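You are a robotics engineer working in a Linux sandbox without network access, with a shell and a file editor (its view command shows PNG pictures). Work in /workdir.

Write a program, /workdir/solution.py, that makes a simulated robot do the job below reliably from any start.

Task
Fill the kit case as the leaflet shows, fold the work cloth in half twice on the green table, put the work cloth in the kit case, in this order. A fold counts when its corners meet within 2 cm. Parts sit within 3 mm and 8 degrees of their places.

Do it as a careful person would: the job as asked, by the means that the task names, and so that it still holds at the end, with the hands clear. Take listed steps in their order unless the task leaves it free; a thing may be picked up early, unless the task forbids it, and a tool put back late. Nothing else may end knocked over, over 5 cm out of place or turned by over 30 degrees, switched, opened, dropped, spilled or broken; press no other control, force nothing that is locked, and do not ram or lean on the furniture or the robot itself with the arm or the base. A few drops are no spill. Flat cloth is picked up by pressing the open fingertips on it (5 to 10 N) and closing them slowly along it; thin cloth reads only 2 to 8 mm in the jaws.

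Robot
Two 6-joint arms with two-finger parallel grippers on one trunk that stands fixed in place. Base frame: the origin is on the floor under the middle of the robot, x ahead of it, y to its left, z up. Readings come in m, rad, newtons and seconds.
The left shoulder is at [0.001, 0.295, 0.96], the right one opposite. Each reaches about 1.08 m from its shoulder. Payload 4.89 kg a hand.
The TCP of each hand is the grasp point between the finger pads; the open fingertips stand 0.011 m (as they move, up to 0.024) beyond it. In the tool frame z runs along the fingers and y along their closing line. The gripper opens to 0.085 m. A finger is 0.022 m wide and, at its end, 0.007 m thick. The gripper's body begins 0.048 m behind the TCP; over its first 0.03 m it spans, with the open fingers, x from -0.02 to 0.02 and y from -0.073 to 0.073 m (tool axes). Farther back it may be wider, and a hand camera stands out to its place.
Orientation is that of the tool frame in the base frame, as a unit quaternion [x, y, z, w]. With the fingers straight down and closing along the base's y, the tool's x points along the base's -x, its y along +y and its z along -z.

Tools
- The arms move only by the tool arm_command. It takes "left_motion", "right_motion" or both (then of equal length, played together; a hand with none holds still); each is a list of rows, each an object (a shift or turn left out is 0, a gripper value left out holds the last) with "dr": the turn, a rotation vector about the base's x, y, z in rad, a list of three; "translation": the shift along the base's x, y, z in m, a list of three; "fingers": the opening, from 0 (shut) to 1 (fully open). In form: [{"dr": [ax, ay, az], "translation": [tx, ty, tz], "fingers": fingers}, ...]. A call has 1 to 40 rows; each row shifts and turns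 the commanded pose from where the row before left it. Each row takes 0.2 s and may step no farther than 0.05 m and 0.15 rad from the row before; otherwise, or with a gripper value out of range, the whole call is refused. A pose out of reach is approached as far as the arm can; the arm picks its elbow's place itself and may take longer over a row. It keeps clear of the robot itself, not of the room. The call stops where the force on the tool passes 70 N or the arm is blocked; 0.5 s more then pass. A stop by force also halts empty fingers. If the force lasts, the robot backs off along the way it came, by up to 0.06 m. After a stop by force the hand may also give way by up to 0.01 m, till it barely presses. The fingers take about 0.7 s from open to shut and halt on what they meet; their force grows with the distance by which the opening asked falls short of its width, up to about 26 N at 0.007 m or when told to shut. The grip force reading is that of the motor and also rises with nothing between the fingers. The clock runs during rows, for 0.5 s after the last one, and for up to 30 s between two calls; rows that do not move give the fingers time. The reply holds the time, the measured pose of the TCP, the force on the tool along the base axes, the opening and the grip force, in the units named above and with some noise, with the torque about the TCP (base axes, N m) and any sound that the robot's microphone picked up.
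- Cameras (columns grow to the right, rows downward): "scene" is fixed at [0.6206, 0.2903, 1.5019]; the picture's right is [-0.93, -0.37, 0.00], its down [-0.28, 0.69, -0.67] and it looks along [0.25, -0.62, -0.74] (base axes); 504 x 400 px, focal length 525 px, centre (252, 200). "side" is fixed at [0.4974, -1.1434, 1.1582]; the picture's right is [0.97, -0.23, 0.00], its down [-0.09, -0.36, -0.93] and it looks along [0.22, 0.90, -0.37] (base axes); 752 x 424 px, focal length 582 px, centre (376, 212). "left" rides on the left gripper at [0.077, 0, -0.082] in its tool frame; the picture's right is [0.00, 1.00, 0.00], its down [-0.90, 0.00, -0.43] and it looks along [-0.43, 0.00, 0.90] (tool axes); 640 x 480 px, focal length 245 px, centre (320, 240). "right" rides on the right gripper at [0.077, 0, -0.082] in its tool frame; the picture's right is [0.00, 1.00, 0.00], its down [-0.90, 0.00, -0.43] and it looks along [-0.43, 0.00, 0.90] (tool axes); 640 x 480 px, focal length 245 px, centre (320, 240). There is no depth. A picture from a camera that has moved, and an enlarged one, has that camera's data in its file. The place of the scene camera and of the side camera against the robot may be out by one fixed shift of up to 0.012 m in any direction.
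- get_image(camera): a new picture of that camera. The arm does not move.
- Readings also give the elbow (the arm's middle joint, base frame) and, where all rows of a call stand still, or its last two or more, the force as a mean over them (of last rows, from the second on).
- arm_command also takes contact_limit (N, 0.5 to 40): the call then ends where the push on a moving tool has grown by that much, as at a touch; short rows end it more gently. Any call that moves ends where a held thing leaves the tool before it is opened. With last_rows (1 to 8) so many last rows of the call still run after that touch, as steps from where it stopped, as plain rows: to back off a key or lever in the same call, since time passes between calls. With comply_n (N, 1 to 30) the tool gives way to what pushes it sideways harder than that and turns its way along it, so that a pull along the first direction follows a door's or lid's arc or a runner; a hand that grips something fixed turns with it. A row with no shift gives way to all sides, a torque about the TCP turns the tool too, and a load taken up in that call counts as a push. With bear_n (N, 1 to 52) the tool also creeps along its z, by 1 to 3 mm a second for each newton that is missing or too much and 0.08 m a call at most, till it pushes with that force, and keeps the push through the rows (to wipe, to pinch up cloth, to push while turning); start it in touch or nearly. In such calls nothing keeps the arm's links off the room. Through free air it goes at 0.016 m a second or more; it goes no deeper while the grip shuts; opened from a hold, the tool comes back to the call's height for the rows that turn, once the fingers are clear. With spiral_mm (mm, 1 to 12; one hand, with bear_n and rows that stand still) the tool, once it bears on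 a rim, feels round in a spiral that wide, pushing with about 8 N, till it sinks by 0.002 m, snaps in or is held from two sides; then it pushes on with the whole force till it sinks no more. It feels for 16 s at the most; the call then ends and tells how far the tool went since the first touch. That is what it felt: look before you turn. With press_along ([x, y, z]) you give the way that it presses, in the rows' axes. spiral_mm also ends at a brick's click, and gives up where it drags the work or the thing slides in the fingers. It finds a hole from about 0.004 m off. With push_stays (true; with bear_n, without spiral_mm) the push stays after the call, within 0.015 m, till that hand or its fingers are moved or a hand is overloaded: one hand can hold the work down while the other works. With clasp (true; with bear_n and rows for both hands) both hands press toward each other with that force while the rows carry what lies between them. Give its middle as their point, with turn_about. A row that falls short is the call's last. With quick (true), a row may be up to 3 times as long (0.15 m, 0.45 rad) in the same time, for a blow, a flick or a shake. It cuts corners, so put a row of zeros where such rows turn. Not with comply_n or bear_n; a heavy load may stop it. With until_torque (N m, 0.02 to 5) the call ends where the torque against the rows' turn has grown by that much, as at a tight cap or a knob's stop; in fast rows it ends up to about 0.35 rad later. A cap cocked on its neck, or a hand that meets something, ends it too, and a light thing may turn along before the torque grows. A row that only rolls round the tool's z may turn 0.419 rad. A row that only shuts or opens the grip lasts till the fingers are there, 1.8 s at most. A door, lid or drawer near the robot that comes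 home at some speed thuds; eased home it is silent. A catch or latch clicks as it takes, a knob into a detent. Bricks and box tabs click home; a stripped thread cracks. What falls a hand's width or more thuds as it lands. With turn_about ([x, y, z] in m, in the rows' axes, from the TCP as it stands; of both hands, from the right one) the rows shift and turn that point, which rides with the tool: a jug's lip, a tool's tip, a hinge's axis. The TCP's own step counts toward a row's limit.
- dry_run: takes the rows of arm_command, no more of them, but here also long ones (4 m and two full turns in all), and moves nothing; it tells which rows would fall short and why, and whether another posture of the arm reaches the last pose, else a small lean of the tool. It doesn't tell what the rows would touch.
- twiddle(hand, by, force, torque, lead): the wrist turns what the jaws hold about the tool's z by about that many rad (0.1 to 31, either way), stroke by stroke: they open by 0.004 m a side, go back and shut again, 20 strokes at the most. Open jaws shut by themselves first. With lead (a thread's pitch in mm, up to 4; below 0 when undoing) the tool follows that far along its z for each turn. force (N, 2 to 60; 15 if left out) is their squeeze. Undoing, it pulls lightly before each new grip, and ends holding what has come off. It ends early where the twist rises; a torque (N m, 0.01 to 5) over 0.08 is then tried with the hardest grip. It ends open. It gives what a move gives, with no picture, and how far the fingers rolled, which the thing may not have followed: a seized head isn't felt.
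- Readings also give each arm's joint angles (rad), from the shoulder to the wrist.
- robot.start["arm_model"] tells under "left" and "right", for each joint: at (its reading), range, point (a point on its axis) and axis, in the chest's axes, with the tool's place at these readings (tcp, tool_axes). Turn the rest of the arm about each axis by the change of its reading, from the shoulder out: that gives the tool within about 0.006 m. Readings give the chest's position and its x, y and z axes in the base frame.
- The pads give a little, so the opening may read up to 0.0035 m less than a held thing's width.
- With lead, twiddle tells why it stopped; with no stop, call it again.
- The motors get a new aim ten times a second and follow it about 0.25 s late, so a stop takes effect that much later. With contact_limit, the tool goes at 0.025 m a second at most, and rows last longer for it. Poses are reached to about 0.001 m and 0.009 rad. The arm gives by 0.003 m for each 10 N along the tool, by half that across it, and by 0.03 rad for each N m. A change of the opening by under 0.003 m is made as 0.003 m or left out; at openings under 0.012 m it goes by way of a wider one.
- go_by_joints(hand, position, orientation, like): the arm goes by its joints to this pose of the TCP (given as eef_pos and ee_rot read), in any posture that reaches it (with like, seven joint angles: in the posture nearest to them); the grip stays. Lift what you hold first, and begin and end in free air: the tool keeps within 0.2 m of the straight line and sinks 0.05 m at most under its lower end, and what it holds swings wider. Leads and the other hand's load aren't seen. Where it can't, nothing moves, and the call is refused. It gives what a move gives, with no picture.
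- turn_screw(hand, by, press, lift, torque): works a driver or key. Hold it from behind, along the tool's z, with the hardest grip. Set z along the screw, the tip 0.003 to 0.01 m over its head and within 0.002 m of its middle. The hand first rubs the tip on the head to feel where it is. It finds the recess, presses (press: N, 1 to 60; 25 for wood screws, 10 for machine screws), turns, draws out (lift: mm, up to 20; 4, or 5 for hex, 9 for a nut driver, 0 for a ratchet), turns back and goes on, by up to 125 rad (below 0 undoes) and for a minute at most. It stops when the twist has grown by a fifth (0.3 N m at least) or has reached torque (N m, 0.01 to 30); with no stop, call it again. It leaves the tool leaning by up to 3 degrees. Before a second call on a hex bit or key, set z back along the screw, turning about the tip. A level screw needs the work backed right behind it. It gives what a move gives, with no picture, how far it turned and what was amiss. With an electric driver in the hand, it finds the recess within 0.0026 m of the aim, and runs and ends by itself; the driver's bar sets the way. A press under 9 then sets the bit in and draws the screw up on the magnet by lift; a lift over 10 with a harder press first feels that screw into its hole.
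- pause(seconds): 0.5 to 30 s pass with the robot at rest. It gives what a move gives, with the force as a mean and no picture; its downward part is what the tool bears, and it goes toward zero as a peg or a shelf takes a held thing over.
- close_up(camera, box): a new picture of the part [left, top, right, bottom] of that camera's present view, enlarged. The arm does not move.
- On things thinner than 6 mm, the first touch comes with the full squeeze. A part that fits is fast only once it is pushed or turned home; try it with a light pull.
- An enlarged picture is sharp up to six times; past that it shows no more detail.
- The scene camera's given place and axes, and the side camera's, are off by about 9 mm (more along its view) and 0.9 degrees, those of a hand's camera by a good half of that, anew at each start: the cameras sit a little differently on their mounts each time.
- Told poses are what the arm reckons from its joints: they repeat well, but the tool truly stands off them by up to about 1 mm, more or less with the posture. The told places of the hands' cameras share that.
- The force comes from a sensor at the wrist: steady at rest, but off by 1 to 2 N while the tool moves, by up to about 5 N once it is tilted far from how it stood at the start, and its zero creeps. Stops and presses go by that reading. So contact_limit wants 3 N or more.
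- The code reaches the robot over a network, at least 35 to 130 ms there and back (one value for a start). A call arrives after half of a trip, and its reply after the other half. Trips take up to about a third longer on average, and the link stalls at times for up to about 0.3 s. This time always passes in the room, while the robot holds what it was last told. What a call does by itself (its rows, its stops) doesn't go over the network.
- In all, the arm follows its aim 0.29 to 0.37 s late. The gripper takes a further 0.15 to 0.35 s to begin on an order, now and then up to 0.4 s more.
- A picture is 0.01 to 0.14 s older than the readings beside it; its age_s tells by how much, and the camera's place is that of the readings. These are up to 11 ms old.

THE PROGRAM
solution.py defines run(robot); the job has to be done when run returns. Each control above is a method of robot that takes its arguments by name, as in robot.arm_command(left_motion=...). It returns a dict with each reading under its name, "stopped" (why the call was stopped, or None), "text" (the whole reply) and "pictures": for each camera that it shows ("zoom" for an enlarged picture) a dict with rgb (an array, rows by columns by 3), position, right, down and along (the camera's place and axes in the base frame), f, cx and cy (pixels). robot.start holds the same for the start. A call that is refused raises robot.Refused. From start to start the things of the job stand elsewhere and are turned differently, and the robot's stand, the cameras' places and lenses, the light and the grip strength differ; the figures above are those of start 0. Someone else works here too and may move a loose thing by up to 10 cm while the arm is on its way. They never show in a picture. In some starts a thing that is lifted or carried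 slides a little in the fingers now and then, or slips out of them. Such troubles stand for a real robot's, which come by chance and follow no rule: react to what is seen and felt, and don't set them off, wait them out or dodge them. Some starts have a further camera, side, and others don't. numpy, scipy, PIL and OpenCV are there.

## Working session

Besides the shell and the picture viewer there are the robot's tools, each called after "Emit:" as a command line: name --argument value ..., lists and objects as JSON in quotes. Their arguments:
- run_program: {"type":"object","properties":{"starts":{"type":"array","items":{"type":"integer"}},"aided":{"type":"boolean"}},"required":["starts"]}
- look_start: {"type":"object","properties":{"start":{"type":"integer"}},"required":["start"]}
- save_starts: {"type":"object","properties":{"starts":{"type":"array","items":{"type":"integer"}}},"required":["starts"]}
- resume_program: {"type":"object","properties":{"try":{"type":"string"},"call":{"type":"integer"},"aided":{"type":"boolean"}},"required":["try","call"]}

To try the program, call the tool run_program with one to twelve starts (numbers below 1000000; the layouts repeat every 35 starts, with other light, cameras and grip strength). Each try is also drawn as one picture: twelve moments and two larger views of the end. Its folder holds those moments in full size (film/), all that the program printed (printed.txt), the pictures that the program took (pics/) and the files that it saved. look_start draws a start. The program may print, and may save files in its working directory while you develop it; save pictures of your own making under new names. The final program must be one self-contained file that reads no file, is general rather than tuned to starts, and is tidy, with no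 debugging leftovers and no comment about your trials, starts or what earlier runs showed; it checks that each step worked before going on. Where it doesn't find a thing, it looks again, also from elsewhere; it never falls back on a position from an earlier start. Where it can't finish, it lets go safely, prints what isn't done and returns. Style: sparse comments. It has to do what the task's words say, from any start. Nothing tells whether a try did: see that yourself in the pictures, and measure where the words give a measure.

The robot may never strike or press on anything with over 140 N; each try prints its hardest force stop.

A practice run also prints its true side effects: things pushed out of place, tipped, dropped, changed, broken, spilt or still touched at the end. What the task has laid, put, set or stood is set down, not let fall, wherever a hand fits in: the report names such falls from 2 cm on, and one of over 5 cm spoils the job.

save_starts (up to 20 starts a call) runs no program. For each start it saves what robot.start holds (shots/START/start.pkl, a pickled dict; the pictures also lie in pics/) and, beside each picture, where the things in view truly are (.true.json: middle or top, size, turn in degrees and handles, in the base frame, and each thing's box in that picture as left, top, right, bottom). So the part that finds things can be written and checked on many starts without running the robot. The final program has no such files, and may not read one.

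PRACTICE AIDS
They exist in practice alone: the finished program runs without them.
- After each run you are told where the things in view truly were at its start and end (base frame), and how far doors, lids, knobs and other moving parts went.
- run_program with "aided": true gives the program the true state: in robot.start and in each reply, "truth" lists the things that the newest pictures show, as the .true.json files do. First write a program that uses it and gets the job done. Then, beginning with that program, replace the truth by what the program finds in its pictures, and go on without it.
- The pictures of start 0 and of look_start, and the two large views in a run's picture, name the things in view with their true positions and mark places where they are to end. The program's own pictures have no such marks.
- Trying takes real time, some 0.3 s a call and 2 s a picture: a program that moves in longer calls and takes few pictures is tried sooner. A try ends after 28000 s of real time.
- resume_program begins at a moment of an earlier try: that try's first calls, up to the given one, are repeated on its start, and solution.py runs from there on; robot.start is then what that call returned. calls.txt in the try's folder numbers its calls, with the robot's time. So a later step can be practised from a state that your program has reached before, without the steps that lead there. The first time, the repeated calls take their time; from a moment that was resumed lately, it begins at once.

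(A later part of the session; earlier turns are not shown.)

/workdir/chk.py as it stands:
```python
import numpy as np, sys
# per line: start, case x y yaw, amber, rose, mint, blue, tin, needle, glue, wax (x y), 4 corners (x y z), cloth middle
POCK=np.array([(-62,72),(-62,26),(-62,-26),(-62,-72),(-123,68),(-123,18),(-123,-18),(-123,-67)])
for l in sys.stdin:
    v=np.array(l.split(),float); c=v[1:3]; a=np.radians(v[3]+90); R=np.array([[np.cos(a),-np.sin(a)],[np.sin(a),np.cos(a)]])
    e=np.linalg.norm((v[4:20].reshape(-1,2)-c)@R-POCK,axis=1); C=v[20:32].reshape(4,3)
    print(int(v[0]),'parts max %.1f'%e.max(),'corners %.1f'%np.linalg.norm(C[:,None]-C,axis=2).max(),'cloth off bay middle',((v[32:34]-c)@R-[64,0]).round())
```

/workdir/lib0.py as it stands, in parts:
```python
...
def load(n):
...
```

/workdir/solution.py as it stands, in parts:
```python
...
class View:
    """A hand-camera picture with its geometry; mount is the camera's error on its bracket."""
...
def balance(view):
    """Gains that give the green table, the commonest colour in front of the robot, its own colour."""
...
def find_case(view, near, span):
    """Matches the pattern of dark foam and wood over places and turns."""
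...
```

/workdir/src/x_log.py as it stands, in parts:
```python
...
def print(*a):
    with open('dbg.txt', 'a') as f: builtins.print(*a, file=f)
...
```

Emit:
run_program --starts '[170,171,172,173,174,175,176,177,178,179,180]'

```text
start 170: the program ran to its end; ended at 446 s after 298 calls; force stops 0; side effects: none; picture: runs/081_start170/film.png
truly, at the start (base frame, m): kit case middle [0.777, -0.261, 0.755], turned -92.0 degrees; amber bead tube middle [0.833, -0.086, 0.772], turned -90.0 degrees; rose kit spool middle [0.769, -0.086, 0.766], turned -90.0 degrees; mint kit spool middle [0.834, -0.02, 0.766], turned -90.0 degrees; blue bead tube middle [0.77, -0.02, 0.772], turned -90.0 degrees; clasp tin middle [0.697, -0.085, 0.759], turned -90.0 degrees; needle case middle [0.891, -0.086, 0.77], turned -90.0 degrees; glue stick middle [0.892, -0.02, 0.775], turned -90.0 degrees; wax block middle [0.698, -0.018, 0.76], turned 0.0 degrees; work cloth middle [0.813, -0.521, 0.741], its own corners [[0.694, -0.372, 0.741], [0.664, -0.63, 0.741], [0.925, -0.664, 0.741], [0.955, -0.406, 0.741]], 100% lying open; green table top [0.9, -0.095, 0.74], turned -90.0 degrees; kit case top [0.841, -0.263, 0.746], turned -92.0 degrees; goods tray middle [0.788, -0.053, 0.746], turned -90.0 degrees; teal t-shirt middle [0.757, 0.267, 0.762], its own corners (two of the hem, then the upper outer ends) [[0.706, 0.26, 0.745], [0.725, 0.268, 0.742], [0.795, 0.209, 0.741], [0.673, 0.345, 0.741]], the middle of its top edge [0.805, 0.311, 0.742], 23% lying open; calculator middle [0.45, -0.83, 0.81], turned 174.0 degrees
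truly, at the end (base frame, m): kit case middle [0.775, -0.259, 0.755], turned -92.0 degrees; amber bead tube middle [0.715, -0.185, 0.774], turned -92.0 degrees; rose kit spool middle [0.715, -0.231, 0.768], turned -88.0 degrees; mint kit spool middle [0.712, -0.283, 0.768], turned -92.0 degrees; blue bead tube middle [0.712, -0.329, 0.774], turned -95.0 degrees; clasp tin middle [0.655, -0.187, 0.761], turned -98.0 degrees; needle case middle [0.653, -0.237, 0.772], turned -99.0 degrees; glue stick middle [0.652, -0.273, 0.777], turned -101.0 degrees; wax block middle [0.651, -0.322, 0.762], turned -91.0 degrees; work cloth middle [0.84, -0.257, 0.751], its own corners [[0.775, -0.316, 0.747], [0.771, -0.312, 0.752], [0.772, -0.316, 0.75], [0.781, -0.316, 0.749]], 27% lying open; green table top [0.9, -0.095, 0.74], turned -90.0 degrees; kit case top [0.839, -0.261, 0.746], turned -92.0 degrees; kit leaflet middle [1.068, -0.232, 0.873], turned -91.0 degrees; goods tray middle [0.788, -0.053, 0.746], turned -90.0 degrees; teal t-shirt middle [0.757, 0.267, 0.762], its own corners (two of the hem, then the upper outer ends) [[0.706, 0.26, 0.745], [0.725, 0.268, 0.742], [0.795, 0.209, 0.741], [0.673, 0.345, 0.741]], the middle of its top edge [0.805, 0.311, 0.742], 23% lying open
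The kit case is filled, and the folded cloth lies in it.

start 171: the program ran to its end; ended at 507 s after 308 calls; force stops 0; side effects: none; picture: runs/081_start171/film.png
truly, at the start (base frame, m): kit case middle [0.788, -0.238, 0.755], turned -90.0 degrees; amber bead tube middle [0.818, -0.082, 0.772], turned -93.0 degrees; rose kit spool middle [0.754, -0.079, 0.766], turned -93.0 degrees; mint kit spool middle [0.821, -0.016, 0.766], turned -93.0 degrees; blue bead tube middle [0.757, -0.013, 0.772], turned -93.0 degrees; clasp tin middle [0.682, -0.074, 0.759], turned -93.0 degrees; needle case middle [0.876, -0.085, 0.77], turned -93.0 degrees; glue stick middle [0.879, -0.019, 0.775], turned -93.0 degrees; wax block middle [0.685, -0.007, 0.76], turned -3.0 degrees; work cloth middle [0.793, -0.529, 0.741], its own corners [[0.634, -0.423, 0.741], [0.684, -0.679, 0.741], [0.942, -0.631, 0.741], [0.892, -0.376, 0.741]], 100% lying open; green table top [0.9, -0.095, 0.74], turned -90.0 degrees; kit case top [0.852, -0.238, 0.746], turned -90.0 degrees; teal t-shirt middle [0.757, 0.267, 0.762], its own corners (two of the hem, then the upper outer ends) [[0.706, 0.26, 0.745], [0.725, 0.269, 0.742], [0.795, 0.21, 0.741], [0.673, 0.345, 0.741]], the middle of its top edge [0.805, 0.311, 0.742], 23% lying open; goods tray middle [0.773, -0.047, 0.746], turned -93.0 degrees
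truly, at the end (base frame, m): kit case middle [0.791, -0.235, 0.755], turned -90.0 degrees; amber bead tube middle [0.73, -0.162, 0.774], turned -89.0 degrees; rose kit spool middle [0.73, -0.208, 0.768], turned -90.0 degrees; mint kit spool middle [0.73, -0.26, 0.768], turned -90.0 degrees; blue bead tube middle [0.729, -0.306, 0.774], turned -90.0 degrees; clasp tin middle [0.669, -0.167, 0.761], turned -90.0 degrees; needle case middle [0.669, -0.216, 0.772], turned -91.0 degrees; glue stick middle [0.669, -0.252, 0.777], turned -90.0 degrees; wax block middle [0.669, -0.3, 0.762], turned -90.0 degrees; work cloth middle [0.856, -0.232, 0.752], its own corners [[0.791, -0.295, 0.747], [0.793, -0.288, 0.752], [0.792, -0.295, 0.75], [0.795, -0.295, 0.749]], 27% lying open; green table top [0.9, -0.095, 0.74], turned -90.0 degrees; kit case top [0.855, -0.235, 0.746], turned -90.0 degrees; kit leaflet middle [1.103, -0.163, 0.873], turned -87.0 degrees; goods tray middle [0.773, -0.047, 0.746], turned -93.0 degrees; teal t-shirt middle [0.757, 0.267, 0.762], its own corners (two of the hem, then the upper outer ends) [[0.706, 0.26, 0.745], [0.725, 0.269, 0.742], [0.795, 0.21, 0.741], [0.673, 0.345, 0.741]], the middle of its top edge [0.805, 0.311, 0.742], 23% lying open
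The kit case is filled, and the folded cloth lies in it.

start 172: the program ran to its end; ended at 439 s after 293 calls; force stops 0; side effects: none; picture: runs/081_start172/film.png
truly, at the start (base frame, m): kit case middle [0.785, -0.151, 0.755], turned -93.0 degrees; amber bead tube middle [0.799, 0.02, 0.772], turned -90.0 degrees; rose kit spool middle [0.735, 0.02, 0.766], turned -90.0 degrees; mint kit spool middle [0.799, 0.086, 0.766], turned -90.0 degrees; blue bead tube middle [0.735, 0.086, 0.772], turned -90.0 degrees; clasp tin middle [0.663, 0.021, 0.759], turned -90.0 degrees; needle case middle [0.857, 0.02, 0.77], turned -90.0 degrees; glue stick middle [0.857, 0.086, 0.775], turned -90.0 degrees; wax block middle [0.663, 0.088, 0.76], turned 0.0 degrees; work cloth middle [0.793, -0.432, 0.741], its own corners [[0.634, -0.326, 0.741], [0.683, -0.581, 0.741], [0.942, -0.536, 0.741], [0.893, -0.28, 0.741]], 100% lying open; green table top [0.9, 0.005, 0.74], turned -90.0 degrees; kit case top [0.848, -0.155, 0.746], turned -93.0 degrees; goods tray middle [0.753, 0.053, 0.746], turned -90.0 degrees; teal t-shirt middle [0.758, 0.367, 0.762], its own corners (two of the hem, then the upper outer ends) [[0.706, 0.36, 0.745], [0.725, 0.368, 0.742], [0.795, 0.309, 0.741], [0.673, 0.445, 0.741]], the middle of its top edge [0.805, 0.411, 0.742], 23% lying open
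truly, at the end (base frame, m): kit case middle [0.782, -0.148, 0.755], turned -94.0 degrees; amber bead tube middle [0.725, -0.072, 0.774], turned -94.0 degrees; rose kit spool middle [0.721, -0.119, 0.768], turned -94.0 degrees; mint kit spool middle [0.718, -0.169, 0.768], turned -93.0 degrees; blue bead tube middle [0.715, -0.215, 0.774], turned -95.0 degrees; clasp tin middle [0.664, -0.072, 0.761], turned -94.0 degrees; needle case middle [0.66, -0.121, 0.772], turned -91.0 degrees; glue stick middle [0.658, -0.158, 0.777], turned -94.0 degrees; wax block middle [0.654, -0.206, 0.762], turned -94.0 degrees; work cloth middle [0.845, -0.152, 0.751], its own corners [[0.774, -0.206, 0.747], [0.779, -0.202, 0.752], [0.775, -0.207, 0.75], [0.776, -0.207, 0.748]], 27% lying open; green table top [0.9, 0.005, 0.74], turned -90.0 degrees; kit case top [0.845, -0.153, 0.746], turned -94.0 degrees; kit leaflet middle [1.108, -0.166, 0.873], turned -89.0 degrees; goods tray middle [0.753, 0.053, 0.746], turned -90.0 degrees; teal t-shirt middle [0.758, 0.367, 0.762], its own corners (two of the hem, then the upper outer ends) [[0.706, 0.36, 0.745], [0.725, 0.368, 0.742], [0.795, 0.309, 0.741], [0.673, 0.445, 0.741]], the middle of its top edge [0.805, 0.411, 0.742], 23% lying open
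The kit case is filled, and the folded cloth lies in it.

start 173: the program ran to its end; ended at 475 s after 343 calls; force stops 0; side effects: none; picture: runs/081_start173/film.png
truly, at the start (base frame, m): kit case middle [0.81, -0.209, 0.755], turned -99.0 degrees; amber bead tube middle [0.851, -0.033, 0.772], turned -90.0 degrees; rose kit spool middle [0.787, -0.033, 0.766], turned -90.0 degrees; mint kit spool middle [0.851, 0.033, 0.766], turned -90.0 degrees; blue bead tube middle [0.787, 0.033, 0.772], turned -90.0 degrees; clasp tin middle [0.715, -0.032, 0.759], turned -90.0 degrees; needle case middle [0.909, -0.033, 0.77], turned -90.0 degrees; glue stick middle [0.909, 0.033, 0.775], turned -90.0 degrees; wax block middle [0.715, 0.035, 0.76], turned 0.0 degrees; work cloth middle [0.777, -0.484, 0.741], its own corners [[0.654, -0.338, 0.741], [0.632, -0.597, 0.741], [0.893, -0.623, 0.741], [0.915, -0.364, 0.741]], 100% lying open; green table top [0.95, -0.045, 0.74], turned -90.0 degrees; kit case top [0.873, -0.219, 0.746], turned -99.0 degrees; goods tray middle [0.805, 0.0, 0.746], turned -90.0 degrees; teal t-shirt middle [0.807, 0.317, 0.762], its own corners (two of the hem, then the upper outer ends) [[0.756, 0.31, 0.745], [0.775, 0.319, 0.742], [0.845, 0.26, 0.741], [0.723, 0.395, 0.741]], the middle of its top edge [0.855, 0.361, 0.742], 23% lying open
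truly, at the end (base frame, m): kit case middle [0.811, -0.209, 0.755], turned -99.0 degrees; amber bead tube middle [0.761, -0.127, 0.774], turned -99.0 degrees; rose kit spool middle [0.754, -0.173, 0.768], turned -99.0 degrees; mint kit spool middle [0.746, -0.224, 0.768], turned -99.0 degrees; blue bead tube middle [0.739, -0.27, 0.774], turned -100.0 degrees; clasp tin middle [0.701, -0.122, 0.761], turned -100.0 degrees; needle case middle [0.692, -0.172, 0.772], turned -99.0 degrees; glue stick middle [0.686, -0.207, 0.777], turned -99.0 degrees; wax block middle [0.679, -0.256, 0.762], turned -99.0 degrees; work cloth middle [0.875, -0.217, 0.751], its own corners [[0.801, -0.267, 0.747], [0.803, -0.262, 0.752], [0.8, -0.266, 0.751], [0.806, -0.27, 0.748]], 28% lying open; green table top [0.95, -0.045, 0.74], turned -90.0 degrees; kit case top [0.874, -0.219, 0.746], turned -99.0 degrees; kit leaflet middle [1.124, -0.067, 0.873], turned -90.0 degrees; goods tray middle [0.805, 0.0, 0.746], turned -90.0 degrees
The kit case is filled, and the folded cloth lies in it.

start 174: the program ran to its end; ended at 463 s after 292 calls; force stops 0; side effects: none; picture: runs/081_start174/film.png
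truly, at the start (base frame, m): kit case middle [0.808, -0.263, 0.755], turned -94.0 degrees; amber bead tube middle [0.867, -0.084, 0.772], turned -90.0 degrees; rose kit spool middle [0.803, -0.083, 0.766], turned -90.0 degrees; mint kit spool middle [0.868, -0.018, 0.766], turned -90.0 degrees; blue bead tube middle [0.804, -0.017, 0.772], turned -90.0 degrees; clasp tin middle [0.731, -0.082, 0.759], turned -90.0 degrees; needle case middle [0.925, -0.084, 0.77], turned -90.0 degrees; glue stick middle [0.926, -0.018, 0.775], turned -90.0 degrees; wax block middle [0.732, -0.015, 0.76], turned 0.0 degrees; work cloth middle [0.78, -0.554, 0.741], its own corners [[0.647, -0.418, 0.741], [0.643, -0.678, 0.741], [0.906, -0.685, 0.741], [0.91, -0.425, 0.741]], 100% lying open; green table top [0.95, -0.095, 0.74], turned -90.0 degrees; kit case top [0.872, -0.268, 0.746], turned -94.0 degrees
truly, at the end (base frame, m): kit case middle [0.809, -0.26, 0.755], turned -94.0 degrees; amber bead tube middle [0.752, -0.184, 0.774], turned -94.0 degrees; rose kit spool middle [0.749, -0.23, 0.768], turned -94.0 degrees; mint kit spool middle [0.746, -0.282, 0.768], turned -93.0 degrees; blue bead tube middle [0.743, -0.328, 0.774], turned -93.0 degrees; clasp tin middle [0.691, -0.185, 0.761], turned -86.0 degrees; needle case middle [0.687, -0.234, 0.772], turned -93.0 degrees; glue stick middle [0.685, -0.271, 0.777], turned -94.0 degrees; wax block middle [0.682, -0.319, 0.762], turned -94.0 degrees; work cloth middle [0.874, -0.261, 0.751], its own corners [[0.805, -0.316, 0.747], [0.805, -0.314, 0.752], [0.806, -0.317, 0.751], [0.811, -0.318, 0.748]], 27% lying open; green table top [0.95, -0.095, 0.74], turned -90.0 degrees; kit case top [0.872, -0.265, 0.746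], turned -94.0 degrees; kit leaflet middle [1.095, -0.187, 0.873], turned -89.0 degrees; goods tray middle [0.822, -0.05, 0.746], turned -90.0 degrees
The kit case is filled, and the folded cloth lies in it.

start 175: the program ran to its end; ended at 437 s after 294 calls; force stops 0; side effects: none; picture: runs/081_start175/film.png
truly, at the start (base frame, m): kit case middle [0.79, -0.303, 0.755], turned -85.0 degrees; amber bead tube middle [0.814, -0.135, 0.772], turned -90.0 degrees; rose kit spool middle [0.75, -0.135, 0.766], turned -90.0 degrees; mint kit spool middle [0.815, -0.069, 0.766], turned -90.0 degrees; blue bead tube middle [0.751, -0.069, 0.772], turned -90.0 degrees; clasp tin middle [0.678, -0.134, 0.759], turned -90.0 degrees; needle case middle [0.872, -0.135, 0.77], turned -90.0 degrees; glue stick middle [0.873, -0.069, 0.775], turned -90.0 degrees; wax block middle [0.679, -0.067, 0.76], turned 0.0 degrees; work cloth middle [0.83, -0.601, 0.741], its own corners [[0.685, -0.477, 0.741], [0.705, -0.737, 0.741], [0.967, -0.72, 0.741], [0.947, -0.46, 0.741]], 100% lying open; green table top [0.9, -0.145, 0.74], turned -90.0 degrees; kit case top [0.854, -0.297, 0.746], turned -85.0 degrees; goods tray middle [0.769, -0.102, 0.746], turned -90.0 degrees; teal t-shirt middle [0.757, 0.217, 0.762], its own corners (two of the hem, then the upper outer ends) [[0.706, 0.21, 0.745], [0.725, 0.218, 0.742], [0.795, 0.159, 0.741], [0.673, 0.295, 0.741]], the middle of its top edge [0.805, 0.261, 0.742], 23% lying open
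truly, at the end (base frame, m): kit case middle [0.732, -0.321, 0.755], turned -84.0 degrees; amber bead tube middle [0.663, -0.255, 0.774], turned -84.0 degrees; rose kit spool middle [0.668, -0.301, 0.768], turned -83.0 degrees; mint kit spool middle [0.673, -0.353, 0.768], turned -84.0 degrees; blue bead tube middle [0.678, -0.398, 0.774], turned -84.0 degrees; clasp tin middle [0.603, -0.265, 0.761], turned -85.0 degrees; needle case middle [0.608, -0.316, 0.772], turned -84.0 degrees; glue stick middle [0.612, -0.351, 0.777], turned -72.0 degrees; wax block middle [0.617, -0.401, 0.762], turned -83.0 degrees; work cloth middle [0.794, -0.312, 0.751], its own corners [[0.739, -0.382, 0.747], [0.736, -0.379, 0.752], [0.739, -0.38, 0.751], [0.747, -0.382, 0.749]], 27% lying open; green table top [0.9, -0.145, 0.74], turned -90.0 degrees; kit case top [0.796, -0.314, 0.746], turned -84.0 degrees; goods tray middle [0.769, -0.102, 0.746], turned -90.0 degrees; kit leaflet middle [1.09, -0.18, 0.873], turned -91.0 degrees; teal t-shirt middle [0.757, 0.217, 0.762], its own corners (two of the hem, then the upper outer ends) [[0.706, 0.21, 0.745], [0.725, 0.218, 0.742], [0.795, 0.159, 0.741], [0.673, 0.295, 0.741]], the middle of its top edge [0.805, 0.261, 0.742], 23% lying open
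The kit case is filled, and the folded cloth lies in it.

start 176: the program ran to its end; ended at 436 s after 292 calls; force stops 0; side effects: none; picture: runs/081_start176/film.png
truly, at the start (base frame, m): kit case middle [0.78, -0.268, 0.755], turned -97.0 degrees; amber bead tube middle [0.797, -0.079, 0.772], turned -85.0 degrees; rose kit spool middle [0.733, -0.085, 0.766], turned -85.0 degrees; mint kit spool middle [0.791, -0.013, 0.766], turned -85.0 degrees; blue bead tube middle [0.728, -0.019, 0.772], turned -85.0 degrees; clasp tin middle [0.661, -0.089, 0.759], turned -85.0 degrees; needle case middle [0.855, -0.074, 0.77], turned -85.0 degrees; glue stick middle [0.849, -0.009, 0.775], turned -85.0 degrees; wax block middle [0.656, -0.023, 0.76], turned 5.0 degrees; work cloth middle [0.752, -0.542, 0.741], its own corners [[0.64, -0.387, 0.741], [0.598, -0.644, 0.741], [0.857, -0.69, 0.741], [0.898, -0.434, 0.741]], 100% lying open; green table top [0.9, -0.095, 0.74], turned -90.0 degrees; kit case top [0.844, -0.275, 0.746], turned -97.0 degrees; goods tray middle [0.748, -0.05, 0.746], turned -85.0 degrees; teal t-shirt middle [0.757, 0.267, 0.762], its own corners (two of the hem, then the upper outer ends) [[0.706, 0.26, 0.745], [0.725, 0.268, 0.742], [0.795, 0.209, 0.741], [0.673, 0.345, 0.741]], the middle of its top edge [0.805, 0.311, 0.742], 23% lying open
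truly, at the end (base frame, m): kit case middle [0.782, -0.267, 0.755], turned -97.0 degrees; amber bead tube middle [0.728, -0.188, 0.774], turned -99.0 degrees; rose kit spool middle [0.723, -0.235, 0.768], turned -96.0 degrees; mint kit spool middle [0.717, -0.286, 0.768], turned -97.0 degrees; blue bead tube middle [0.711, -0.331, 0.774], turned -97.0 degrees; clasp tin middle [0.667, -0.186, 0.761], turned -97.0 degrees; needle case middle [0.662, -0.236, 0.772], turned -96.0 degrees; glue stick middle [0.658, -0.271, 0.777], turned -96.0 degrees; wax block middle [0.652, -0.321, 0.762], turned -97.0 degrees; work cloth middle [0.847, -0.276, 0.751], its own corners [[0.776, -0.33, 0.747], [0.776, -0.325, 0.752], [0.775, -0.327, 0.75], [0.783, -0.332, 0.749]], 27% lying open; green table top [0.9, -0.095, 0.74], turned -90.0 degrees; kit case top [0.845, -0.275, 0.746], turned -97.0 degrees; kit leaflet middle [1.122, -0.221, 0.873], turned -90.0 degrees; goods tray middle [0.748, -0.05, 0.746], turned -85.0 degrees; teal t-shirt middle [0.757, 0.267, 0.762], its own corners (two of the hem, then the upper outer ends) [[0.706, 0.26, 0.745], [0.725, 0.268, 0.742], [0.795, 0.209, 0.741], [0.673, 0.345, 0.741]], the middle of its top edge [0.805, 0.311, 0.742], 23% lying open
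The kit case is filled, and the folded cloth lies in it.

start 177: the program ran to its end; ended at 425 s after 282 calls; force stops 0; side effects: none; picture: runs/081_start177/film.png
truly, at the start (base frame, m): kit case middle [0.787, -0.156, 0.755], turned -85.0 degrees; amber bead tube middle [0.833, 0.021, 0.772], turned -89.0 degrees; rose kit spool middle [0.769, 0.02, 0.766], turned -89.0 degrees; mint kit spool middle [0.831, 0.087, 0.766], turned -89.0 degrees; blue bead tube middle [0.767, 0.086, 0.772], turned -89.0 degrees; clasp tin middle [0.697, 0.019, 0.759], turned -89.0 degrees; needle case middle [0.891, 0.023, 0.77], turned -89.0 degrees; glue stick middle [0.889, 0.089, 0.775], turned -89.0 degrees; wax block middle [0.695, 0.086, 0.76], turned 1.0 degrees; work cloth middle [0.732, -0.448, 0.741], its own corners [[0.61, -0.301, 0.741], [0.585, -0.56, 0.741], [0.846, -0.589, 0.741], [0.871, -0.33, 0.741]], 100% lying open; green table top [0.9, 0.005, 0.74], turned -90.0 degrees; kit case top [0.851, -0.15, 0.746], turned -85.0 degrees; goods tray middle [0.786, 0.053, 0.746], turned -89.0 degrees; teal t-shirt middle [0.758, 0.367, 0.762], its own corners (two of the hem, then the upper outer ends) [[0.706, 0.36, 0.745], [0.725, 0.368, 0.742], [0.795, 0.309, 0.741], [0.673, 0.445, 0.741]], the middle of its top edge [0.805, 0.411, 0.742], 23% lying open
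truly, at the end (base frame, m): kit case middle [0.785, -0.156, 0.755], turned -84.0 degrees; amber bead tube middle [0.716, -0.09, 0.774], turned -85.0 degrees; rose kit spool middle [0.72, -0.136, 0.768], turned -84.0 degrees; mint kit spool middle [0.726, -0.187, 0.768], turned -84.0 degrees; blue bead tube middle [0.729, -0.234, 0.774], turned -85.0 degrees; clasp tin middle [0.656, -0.1, 0.761], turned -85.0 degrees; needle case middle [0.661, -0.15, 0.772], turned -85.0 degrees; glue stick middle [0.664, -0.186, 0.777], turned -84.0 degrees; wax block middle [0.668, -0.236, 0.762], turned -84.0 degrees; work cloth middle [0.849, -0.151, 0.751], its own corners [[0.79, -0.218, 0.747], [0.79, -0.214, 0.752], [0.789, -0.216, 0.75], [0.798, -0.219, 0.749]], 28% lying open; green table top [0.9, 0.005, 0.74], turned -90.0 degrees; kit case top [0.848, -0.15, 0.746], turned -84.0 degrees; kit leaflet middle [1.077, -0.095, 0.873], turned -93.0 degrees; goods tray middle [0.786, 0.053, 0.746], turned -89.0 degrees; teal t-shirt middle [0.758, 0.367, 0.762], its own corners (two of the hem, then the upper outer ends) [[0.706, 0.36, 0.745], [0.725, 0.368, 0.742], [0.795, 0.309, 0.741], [0.673, 0.445, 0.741]], the middle of its top edge [0.805, 0.411, 0.742], 23% lying open
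The kit case is filled, and the folded cloth lies in it.

start 178: the program ran to its end; ended at 432 s after 282 calls; force stops 0; side effects: none; picture: runs/081_start178/film.png
truly, at the start (base frame, m): kit case middle [0.789, -0.151, 0.755], turned -95.0 degrees; amber bead tube middle [0.804, 0.019, 0.772], turned -90.0 degrees; rose kit spool middle [0.74, 0.019, 0.766], turned -90.0 degrees; mint kit spool middle [0.804, 0.085, 0.766], turned -90.0 degrees; blue bead tube middle [0.74, 0.085, 0.772], turned -90.0 degrees; clasp tin middle [0.668, 0.021, 0.759], turned -90.0 degrees; needle case middle [0.862, 0.019, 0.77], turned -90.0 degrees; glue stick middle [0.862, 0.085, 0.775], turned -90.0 degrees; wax block middle [0.668, 0.088, 0.76], turned 0.0 degrees; work cloth middle [0.748, -0.417, 0.741], its own corners [[0.607, -0.289, 0.741], [0.619, -0.549, 0.741], [0.881, -0.54, 0.741], [0.869, -0.28, 0.741]], 100% lying open; green table top [0.9, 0.005, 0.74], turned -90.0 degrees; kit case top [0.853, -0.157, 0.746], turned -95.0 degrees; goods tray middle [0.758, 0.052, 0.746], turned -90.0 degrees; calculator middle [0.45, -0.73, 0.81], turned 174.0 degrees; teal t-shirt middle [0.758, 0.367, 0.762], its own corners (two of the hem, then the upper outer ends) [[0.706, 0.36, 0.745], [0.725, 0.368, 0.742], [0.795, 0.309, 0.741], [0.673, 0.445, 0.741]], the middle of its top edge [0.805, 0.411, 0.742], 23% lying open
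truly, at the end (base frame, m): kit case middle [0.789, -0.149, 0.755], turned -96.0 degrees; amber bead tube middle [0.734, -0.071, 0.774], turned -96.0 degrees; rose kit spool middle [0.73, -0.117, 0.768], turned -96.0 degrees; mint kit spool middle [0.725, -0.168, 0.768], turned -96.0 degrees; blue bead tube middle [0.721, -0.214, 0.774], turned -96.0 degrees; clasp tin middle [0.674, -0.07, 0.761], turned -97.0 degrees; needle case middle [0.669, -0.119, 0.772], turned -96.0 degrees; glue stick middle [0.665, -0.154, 0.777], turned -96.0 degrees; wax block middle [0.659, -0.204, 0.762], turned -96.0 degrees; work cloth middle [0.855, -0.153, 0.752], its own corners [[0.785, -0.209, 0.747], [0.788, -0.202, 0.752], [0.784, -0.208, 0.75], [0.788, -0.21, 0.749]], 27% lying open; green table top [0.9, 0.005, 0.74], turned -90.0 degrees; kit case top [0.853, -0.155, 0.746], turned -96.0 degrees; kit leaflet middle [1.1, 0.018, 0.873], turned -95.0 degrees; goods tray middle [0.758, 0.052, 0.746], turned -90.0 degrees; teal t-shirt middle [0.758, 0.367, 0.762], its own corners (two of the hem, then the upper outer ends) [[0.706, 0.36, 0.745], [0.725, 0.368, 0.742], [0.795, 0.309, 0.741], [0.673, 0.445, 0.741]], the middle of its top edge [0.805, 0.411, 0.742], 23% lying open
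The kit case is filled, and the folded cloth lies in it.

start 179: the program ran to its end; ended at 465 s after 294 calls; force stops 0; side effects: none; picture: runs/081_start179/film.png
truly, at the start (base frame, m): kit case middle [0.748, -0.143, 0.755], turned -92.0 degrees; amber bead tube middle [0.801, 0.017, 0.772], turned -90.0 degrees; rose kit spool middle [0.737, 0.017, 0.766], turned -90.0 degrees; mint kit spool middle [0.801, 0.083, 0.766], turned -90.0 degrees; blue bead tube middle [0.737, 0.083, 0.772], turned -90.0 degrees; clasp tin middle [0.665, 0.018, 0.759], turned -90.0 degrees; needle case middle [0.859, 0.017, 0.77], turned -90.0 degrees; glue stick middle [0.859, 0.083, 0.775], turned -90.0 degrees; wax block middle [0.665, 0.085, 0.76], turned 0.0 degrees; work cloth middle [0.775, -0.455, 0.741], its own corners [[0.651, -0.31, 0.741], [0.631, -0.569, 0.741], [0.892, -0.593, 0.741], [0.913, -0.334, 0.741]], 100% lying open; green table top [0.9, 0.005, 0.74], turned -90.0 degrees; kit case top [0.812, -0.145, 0.746], turned -92.0 degrees; goods tray middle [0.755, 0.05, 0.746], turned -90.0 degrees; teal t-shirt middle [0.757, 0.367, 0.762], its own corners (two of the hem, then the upper outer ends) [[0.706, 0.36, 0.745], [0.725, 0.369, 0.742], [0.795, 0.31, 0.741], [0.673, 0.445, 0.741]], the middle of its top edge [0.805, 0.411, 0.742], 23% lying open; calculator middle [0.45, -0.73, 0.81], turned 174.0 degrees; order card middle [0.27, -0.72, 0.8], turned 176.0 degrees
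truly, at the end (base frame, m): kit case middle [0.723, -0.154, 0.755], turned -92.0 degrees; amber bead tube middle [0.665, -0.08, 0.774], turned -93.0 degrees; rose kit spool middle [0.662, -0.125, 0.768], turned -92.0 degrees; mint kit spool middle [0.661, -0.178, 0.768], turned -91.0 degrees; blue bead tube middle [0.659, -0.223, 0.774], turned -92.0 degrees; clasp tin middle [0.604, -0.081, 0.761], turned -92.0 degrees; needle case middle [0.601, -0.132, 0.772], turned -92.0 degrees; glue stick middle [0.6, -0.167, 0.777], turned -92.0 degrees; wax block middle [0.598, -0.216, 0.762], turned -93.0 degrees; work cloth middle [0.789, -0.157, 0.751], its own corners [[0.722, -0.215, 0.747], [0.72, -0.21, 0.752], [0.72, -0.211, 0.75], [0.729, -0.217, 0.749]], 27% lying open; green table top [0.9, 0.005, 0.74], turned -90.0 degrees; kit case top [0.787, -0.157, 0.746], turned -92.0 degrees; kit leaflet middle [1.064, -0.139, 0.873], turned -94.0 degrees; goods tray middle [0.755, 0.05, 0.746], turned -90.0 degrees; teal t-shirt middle [0.757, 0.367, 0.762], its own corners (two of the hem, then the upper outer ends) [[0.706, 0.36, 0.745], [0.725, 0.369, 0.742], [0.795, 0.31, 0.741], [0.673, 0.445, 0.741]], the middle of its top edge [0.805, 0.411, 0.742], 23% lying open
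The kit case is filled, and the folded cloth lies in it.

start 180: the program ran to its end; ended at 455 s after 316 calls; force stops 0; side effects: none; picture: runs/081_start180/film.png
truly, at the start (base frame, m): kit case middle [0.75, -0.205, 0.755], turned -95.0 degrees; amber bead tube middle [0.787, -0.031, 0.772], turned -91.0 degrees; rose kit spool middle [0.723, -0.029, 0.766], turned -91.0 degrees; mint kit spool middle [0.788, 0.035, 0.766], turned -91.0 degrees; blue bead tube middle [0.724, 0.037, 0.772], turned -91.0 degrees; clasp tin middle [0.651, -0.027, 0.759], turned -91.0 degrees; needle case middle [0.845, -0.031, 0.77], turned -91.0 degrees; glue stick middle [0.846, 0.035, 0.775], turned -91.0 degrees; wax block middle [0.652, 0.04, 0.76], turned -1.0 degrees; work cloth middle [0.825, -0.493, 0.741], its own corners [[0.713, -0.338, 0.741], [0.672, -0.595, 0.741], [0.93, -0.64, 0.741], [0.972, -0.384, 0.741]], 100% lying open; green table top [0.9, -0.045, 0.74], turned -90.0 degrees; kit case top [0.814, -0.211, 0.746], turned -95.0 degrees; goods tray middle [0.742, 0.003, 0.746], turned -91.0 degrees; teal t-shirt middle [0.757, 0.317, 0.762], its own corners (two of the hem, then the upper outer ends) [[0.706, 0.31, 0.745], [0.725, 0.319, 0.742], [0.795, 0.26, 0.741], [0.673, 0.395, 0.741]], the middle of its top edge [0.805, 0.361, 0.742], 23% lying open
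truly, at the end (base frame, m): kit case middle [0.751, -0.205, 0.755], turned -95.0 degrees; amber bead tube middle [0.695, -0.127, 0.774], turned -95.0 degrees; rose kit spool middle [0.692, -0.174, 0.768], turned -94.0 degrees; mint kit spool middle [0.687, -0.226, 0.768], turned -92.0 degrees; blue bead tube middle [0.684, -0.271, 0.774], turned -95.0 degrees; clasp tin middle [0.634, -0.127, 0.761], turned -94.0 degrees; needle case middle [0.629, -0.177, 0.772], turned -96.0 degrees; glue stick middle [0.627, -0.213, 0.777], turned -95.0 degrees; wax block middle [0.623, -0.262, 0.762], turned -94.0 degrees; work cloth middle [0.815, -0.207, 0.751], its own corners [[0.744, -0.263, 0.747], [0.748, -0.256, 0.752], [0.746, -0.262, 0.751], [0.749, -0.265, 0.748]], 26% lying open; green table top [0.9, -0.045, 0.74], turned -90.0 degrees; kit case top [0.815, -0.21, 0.746], turned -95.0 degrees; kit leaflet middle [1.094, -0.177, 0.873], turned -93.0 degrees; goods tray middle [0.742, 0.003, 0.746], turned -91.0 degrees; teal t-shirt middle [0.757, 0.317, 0.762], its own corners (two of the hem, then the upper outer ends) [[0.706, 0.31, 0.745], [0.725, 0.319, 0.742], [0.795, 0.26, 0.741], [0.673, 0.395, 0.741]], the middle of its top edge [0.805, 0.361, 0.742], 23% lying open
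The kit case is filled, and the folded cloth lies in it.
```

```bash
cd /workdir && python3 chk.py <<'E'
170 775 -259 -92 715 -185 715 -231 712 -283 712 -329 655 -187 653 -237 652 -273 651 -322 775 -316 747 771 -312 752 772 -316 750 781 -316 749 840 -257
171 791 -235 -90 730 -162 730 -208 730 -260 729 -306 669 -167 669 -216 669 -252 669 -300 791 -295 747 793 -288 752 792 -295 750 795 -295 749 856 -232
172 782 -148 -94 725 -72 721 -119 718 -169 715 -215 664 -72 660 -121 658 -158 654 -206 774 -206 747 779 -202 752 775 -207 750 776 -207 748 845 -152
173 811 -209 -99 761 -127 754 -173 746 -224 739 -270 701 -122 692 -172 686 -207 679 -256 801 -267 747 803 -262 752 800 -266 751 806 -270 748 875 -217
174 809 -260 -94 752 -184 749 -230 746 -282 743 -328 691 -185 687 -234 685 -271 682 -319 805 -316 747 805 -314 752 806 -317 751 811 -318 748 874 -261
175 732 -321 -84 663 -255 668 -301 673 -353 678 -398 603 -265 608 -316 612 -351 617 -401 739 -382 747 736 -379 752 739 -380 751 747 -382 749 794 -312
176 782 -267 -97 728 -188 723 -235 717 -286 711 -331 667 -186 662 -236 658 -271 652 -321 776 -330 747 776 -325 752 775 -327 750 783 -332 749 847 -276
177 785 -156 -84 716 -90 720 -136 726 -187 729 -234 656 -100 661 -150 664 -186 668 -236 790 -218 747 790 -214 752 789 -216 750 798 -219 749 849 -151
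178 789 -149 -96 734 -71 730 -117 725 -168 721 -214 674 -70 669 -119 665 -154 659 -204 785 -209 747 788 -202 752 784 -208 750 788 -210 749 855 -153
179 723 -154 -92 665 -80 662 -125 661 -178 659 -223 604 -81 601 -132 600 -167 598 -216 722 -215 747 720 -210 752 720 -211 750 729 -217 749 789 -157
180 751 -205 -95 695 -127 692 -174 687 -226 684 -271 634 -127 629 -177 627 -213 623 -262 744 -263 747 748 -256 752 746 -262 751 749 -265 748 815 -207
E
for s in 175 179; do echo == $s; head -16 runs/081_start$s/calls.txt | cut -c1-170; ls runs/081_start$s/pics | head -16 | tr '\n' ' '; ls runs/081_start$s/film | tr '\n' ' '; done
```

```text
170 parts max 1.5 corners 11.2 cloth off bay middle [1. 4.]
171 parts max 2.2 corners 8.8 cloth off bay middle [1. 3.]
172 parts max 1.6 corners 8.1 cloth off bay middle [-1.  0.]
173 parts max 1.2 corners 9.4 cloth off bay middle [0. 2.]
174 parts max 1.6 corners 8.2 cloth off bay middle [1. 4.]
175 parts max 1.3 corners 11.8 cloth off bay middle [-1.  2.]
176 parts max 2.5 corners 10.3 cloth off bay middle [ 2. -1.]
177 parts max 1.9 corners 9.9 cloth off bay middle [ 0. -2.]
178 parts max 1.5 corners 9.1 cloth off bay middle [2. 3.]
179 parts max 1.7 corners 11.8 cloth off bay middle [ 2. -1.]
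180 parts max 1.2 corners 9.9 cloth off bay middle [-0.  4.]
== 175
1 2.7 s arm_command
2 3.6 s arm_command
3 4.7 s arm_command
4 4.7 s get_image
5 5.9 s arm_command
6 5.9 s get_image
7 9.4 s arm_command
8 10.5 s arm_command
9 10.6 s close_up
10 13.5 s arm_command
11 14.6 s arm_command
12 14.7 s close_up
13 20.7 s arm_command
14 21.8 s arm_command
15 21.9 s close_up
16 23.4 s arm_command
000_left.json 000_left.png 000_right.json 000_right.png 000_scene.json 000_scene.png 000_side.json 000_side.png 004_right.json 004_right.png 007_right.json 007_right.png 010_zoom.json 010_zoom.png 014_zoom.json 014_zoom.png 00_0s.png 01_28s.png 02_51s.png 03_75s.png 04_98s.png 05_125s.png 06_149s.png 07_185s.png 08_231s.png 09_289s.png 10_368s.png 11_437s.png == 179
1 2.2 s arm_command
2 3.1 s arm_command
3 4.2 s arm_command
4 4.3 s get_image
5 5.5 s arm_command
6 5.5 s get_image
7 9.1 s arm_command
8 10.2 s arm_command
9 10.3 s close_up
10 13.2 s arm_command
11 14.4 s arm_command
12 14.4 s close_up
13 20.6 s arm_command
14 21.7 s arm_command
15 21.8 s close_up
16 23.3 s arm_command
000_left.json 000_left.png 000_right.json 000_right.png 000_scene.json 000_scene.png 000_side.json 000_side.png 004_right.json 004_right.png 007_right.json 007_right.png 010_zoom.json 010_zoom.png 014_zoom.json 014_zoom.png 00_0s.png 01_28s.png 02_46s.png 03_85s.png 04_107s.png 05_137s.png 06_164s.png 07_205s.png 08_255s.png 09_315s.png 10_373s.png 11_465s.png 
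```

View /workdir/runs/081_start175/film.png

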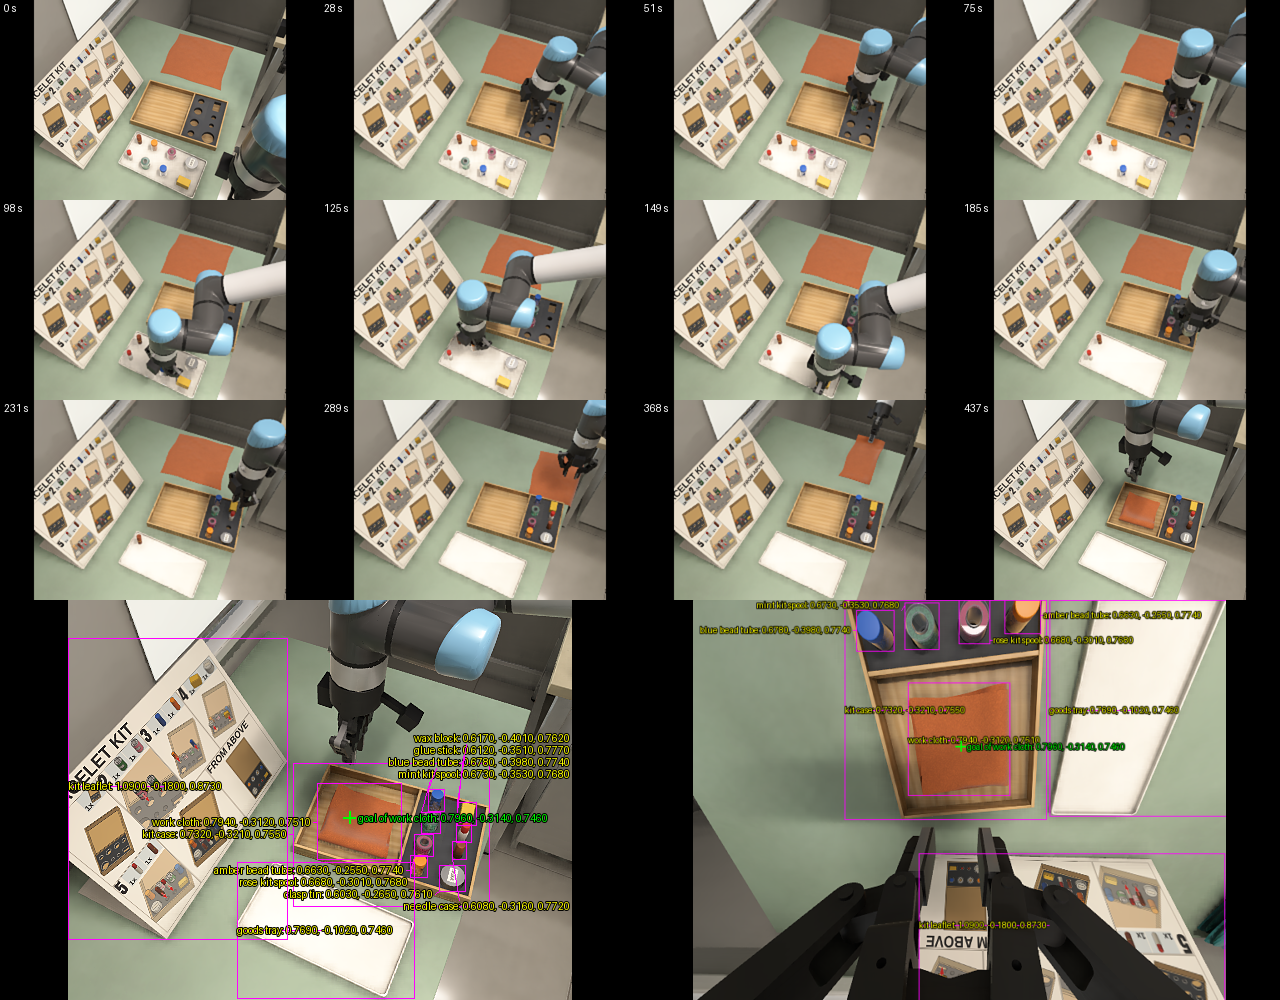

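```bash
cd /workdir && python3 - <<'E'
import solution as S, json, glob, numpy as np
from PIL import Image
for s in (175,179):
    gain=None; print(s)
    fs=[f for f in sorted(glob.glob(f'runs/081_start{s}/pics/*.json')) if ('right' in f[-12:] or 'zoom' in f) and '000_' not in f][:8]
    for f in fs:
        j=json.load(open(f)); j=j.get('camera',j) if isinstance(j.get('camera'),dict) else j
        try:
            p=dict(j); p['rgb']=np.array(Image.open(f[:-5]+'.png').convert('RGB'))
            if gain is None: gain=S.balance(S.View(p,np.zeros(6)))
            c=S.find_case(S.View(p,np.zeros(6),gain),(0.76,-0.31 if s==175 else -0.15),0.12)
            print(' ',f[-14:], 'camera z',round(p['position'][2],3), c and c.xy.round(3))
        except Exception as e: print(f,repr(e),list(j)); break
E
md5sum solution.py; cat runs/081_start1*/printed.txt | sort | uniq -c
```

```text
175
  004_right.json camera z 1.155 [ 0.79  -0.304]
  007_right.json camera z 1.155 [ 0.79  -0.304]
  /010_zoom.json camera z 0.905 [ 0.732 -0.328]
  /014_zoom.json camera z 1.022 [ 0.734 -0.324]
  /018_zoom.json camera z 1.001 [ 0.732 -0.324]
  /021_zoom.json camera z 0.906 [ 0.732 -0.32 ]
  /025_zoom.json camera z 0.89 [ 0.736 -0.322]
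  /029_zoom.json camera z 1.105 [ 0.734 -0.33 ]
179
  004_right.json camera z 1.154 [ 0.748 -0.14 ]
  007_right.json camera z 1.154 [ 0.748 -0.14 ]
  /010_zoom.json camera z 0.905 [ 0.728 -0.154]
  /014_zoom.json camera z 1.022 [ 0.724 -0.152]
  /018_zoom.json camera z 1.001 [ 0.722 -0.164]
  /021_zoom.json camera z 0.904 [ 0.722 -0.166]
  /025_zoom.json camera z 0.89 [ 0.714 -0.158]
  /029_zoom.json camera z 1.103 [ 0.72  -0.148]
9fcedaf6408d9e98752e0a72f8216643  solution.py
     11 The kit case is filled, and the folded cloth lies in it.
```

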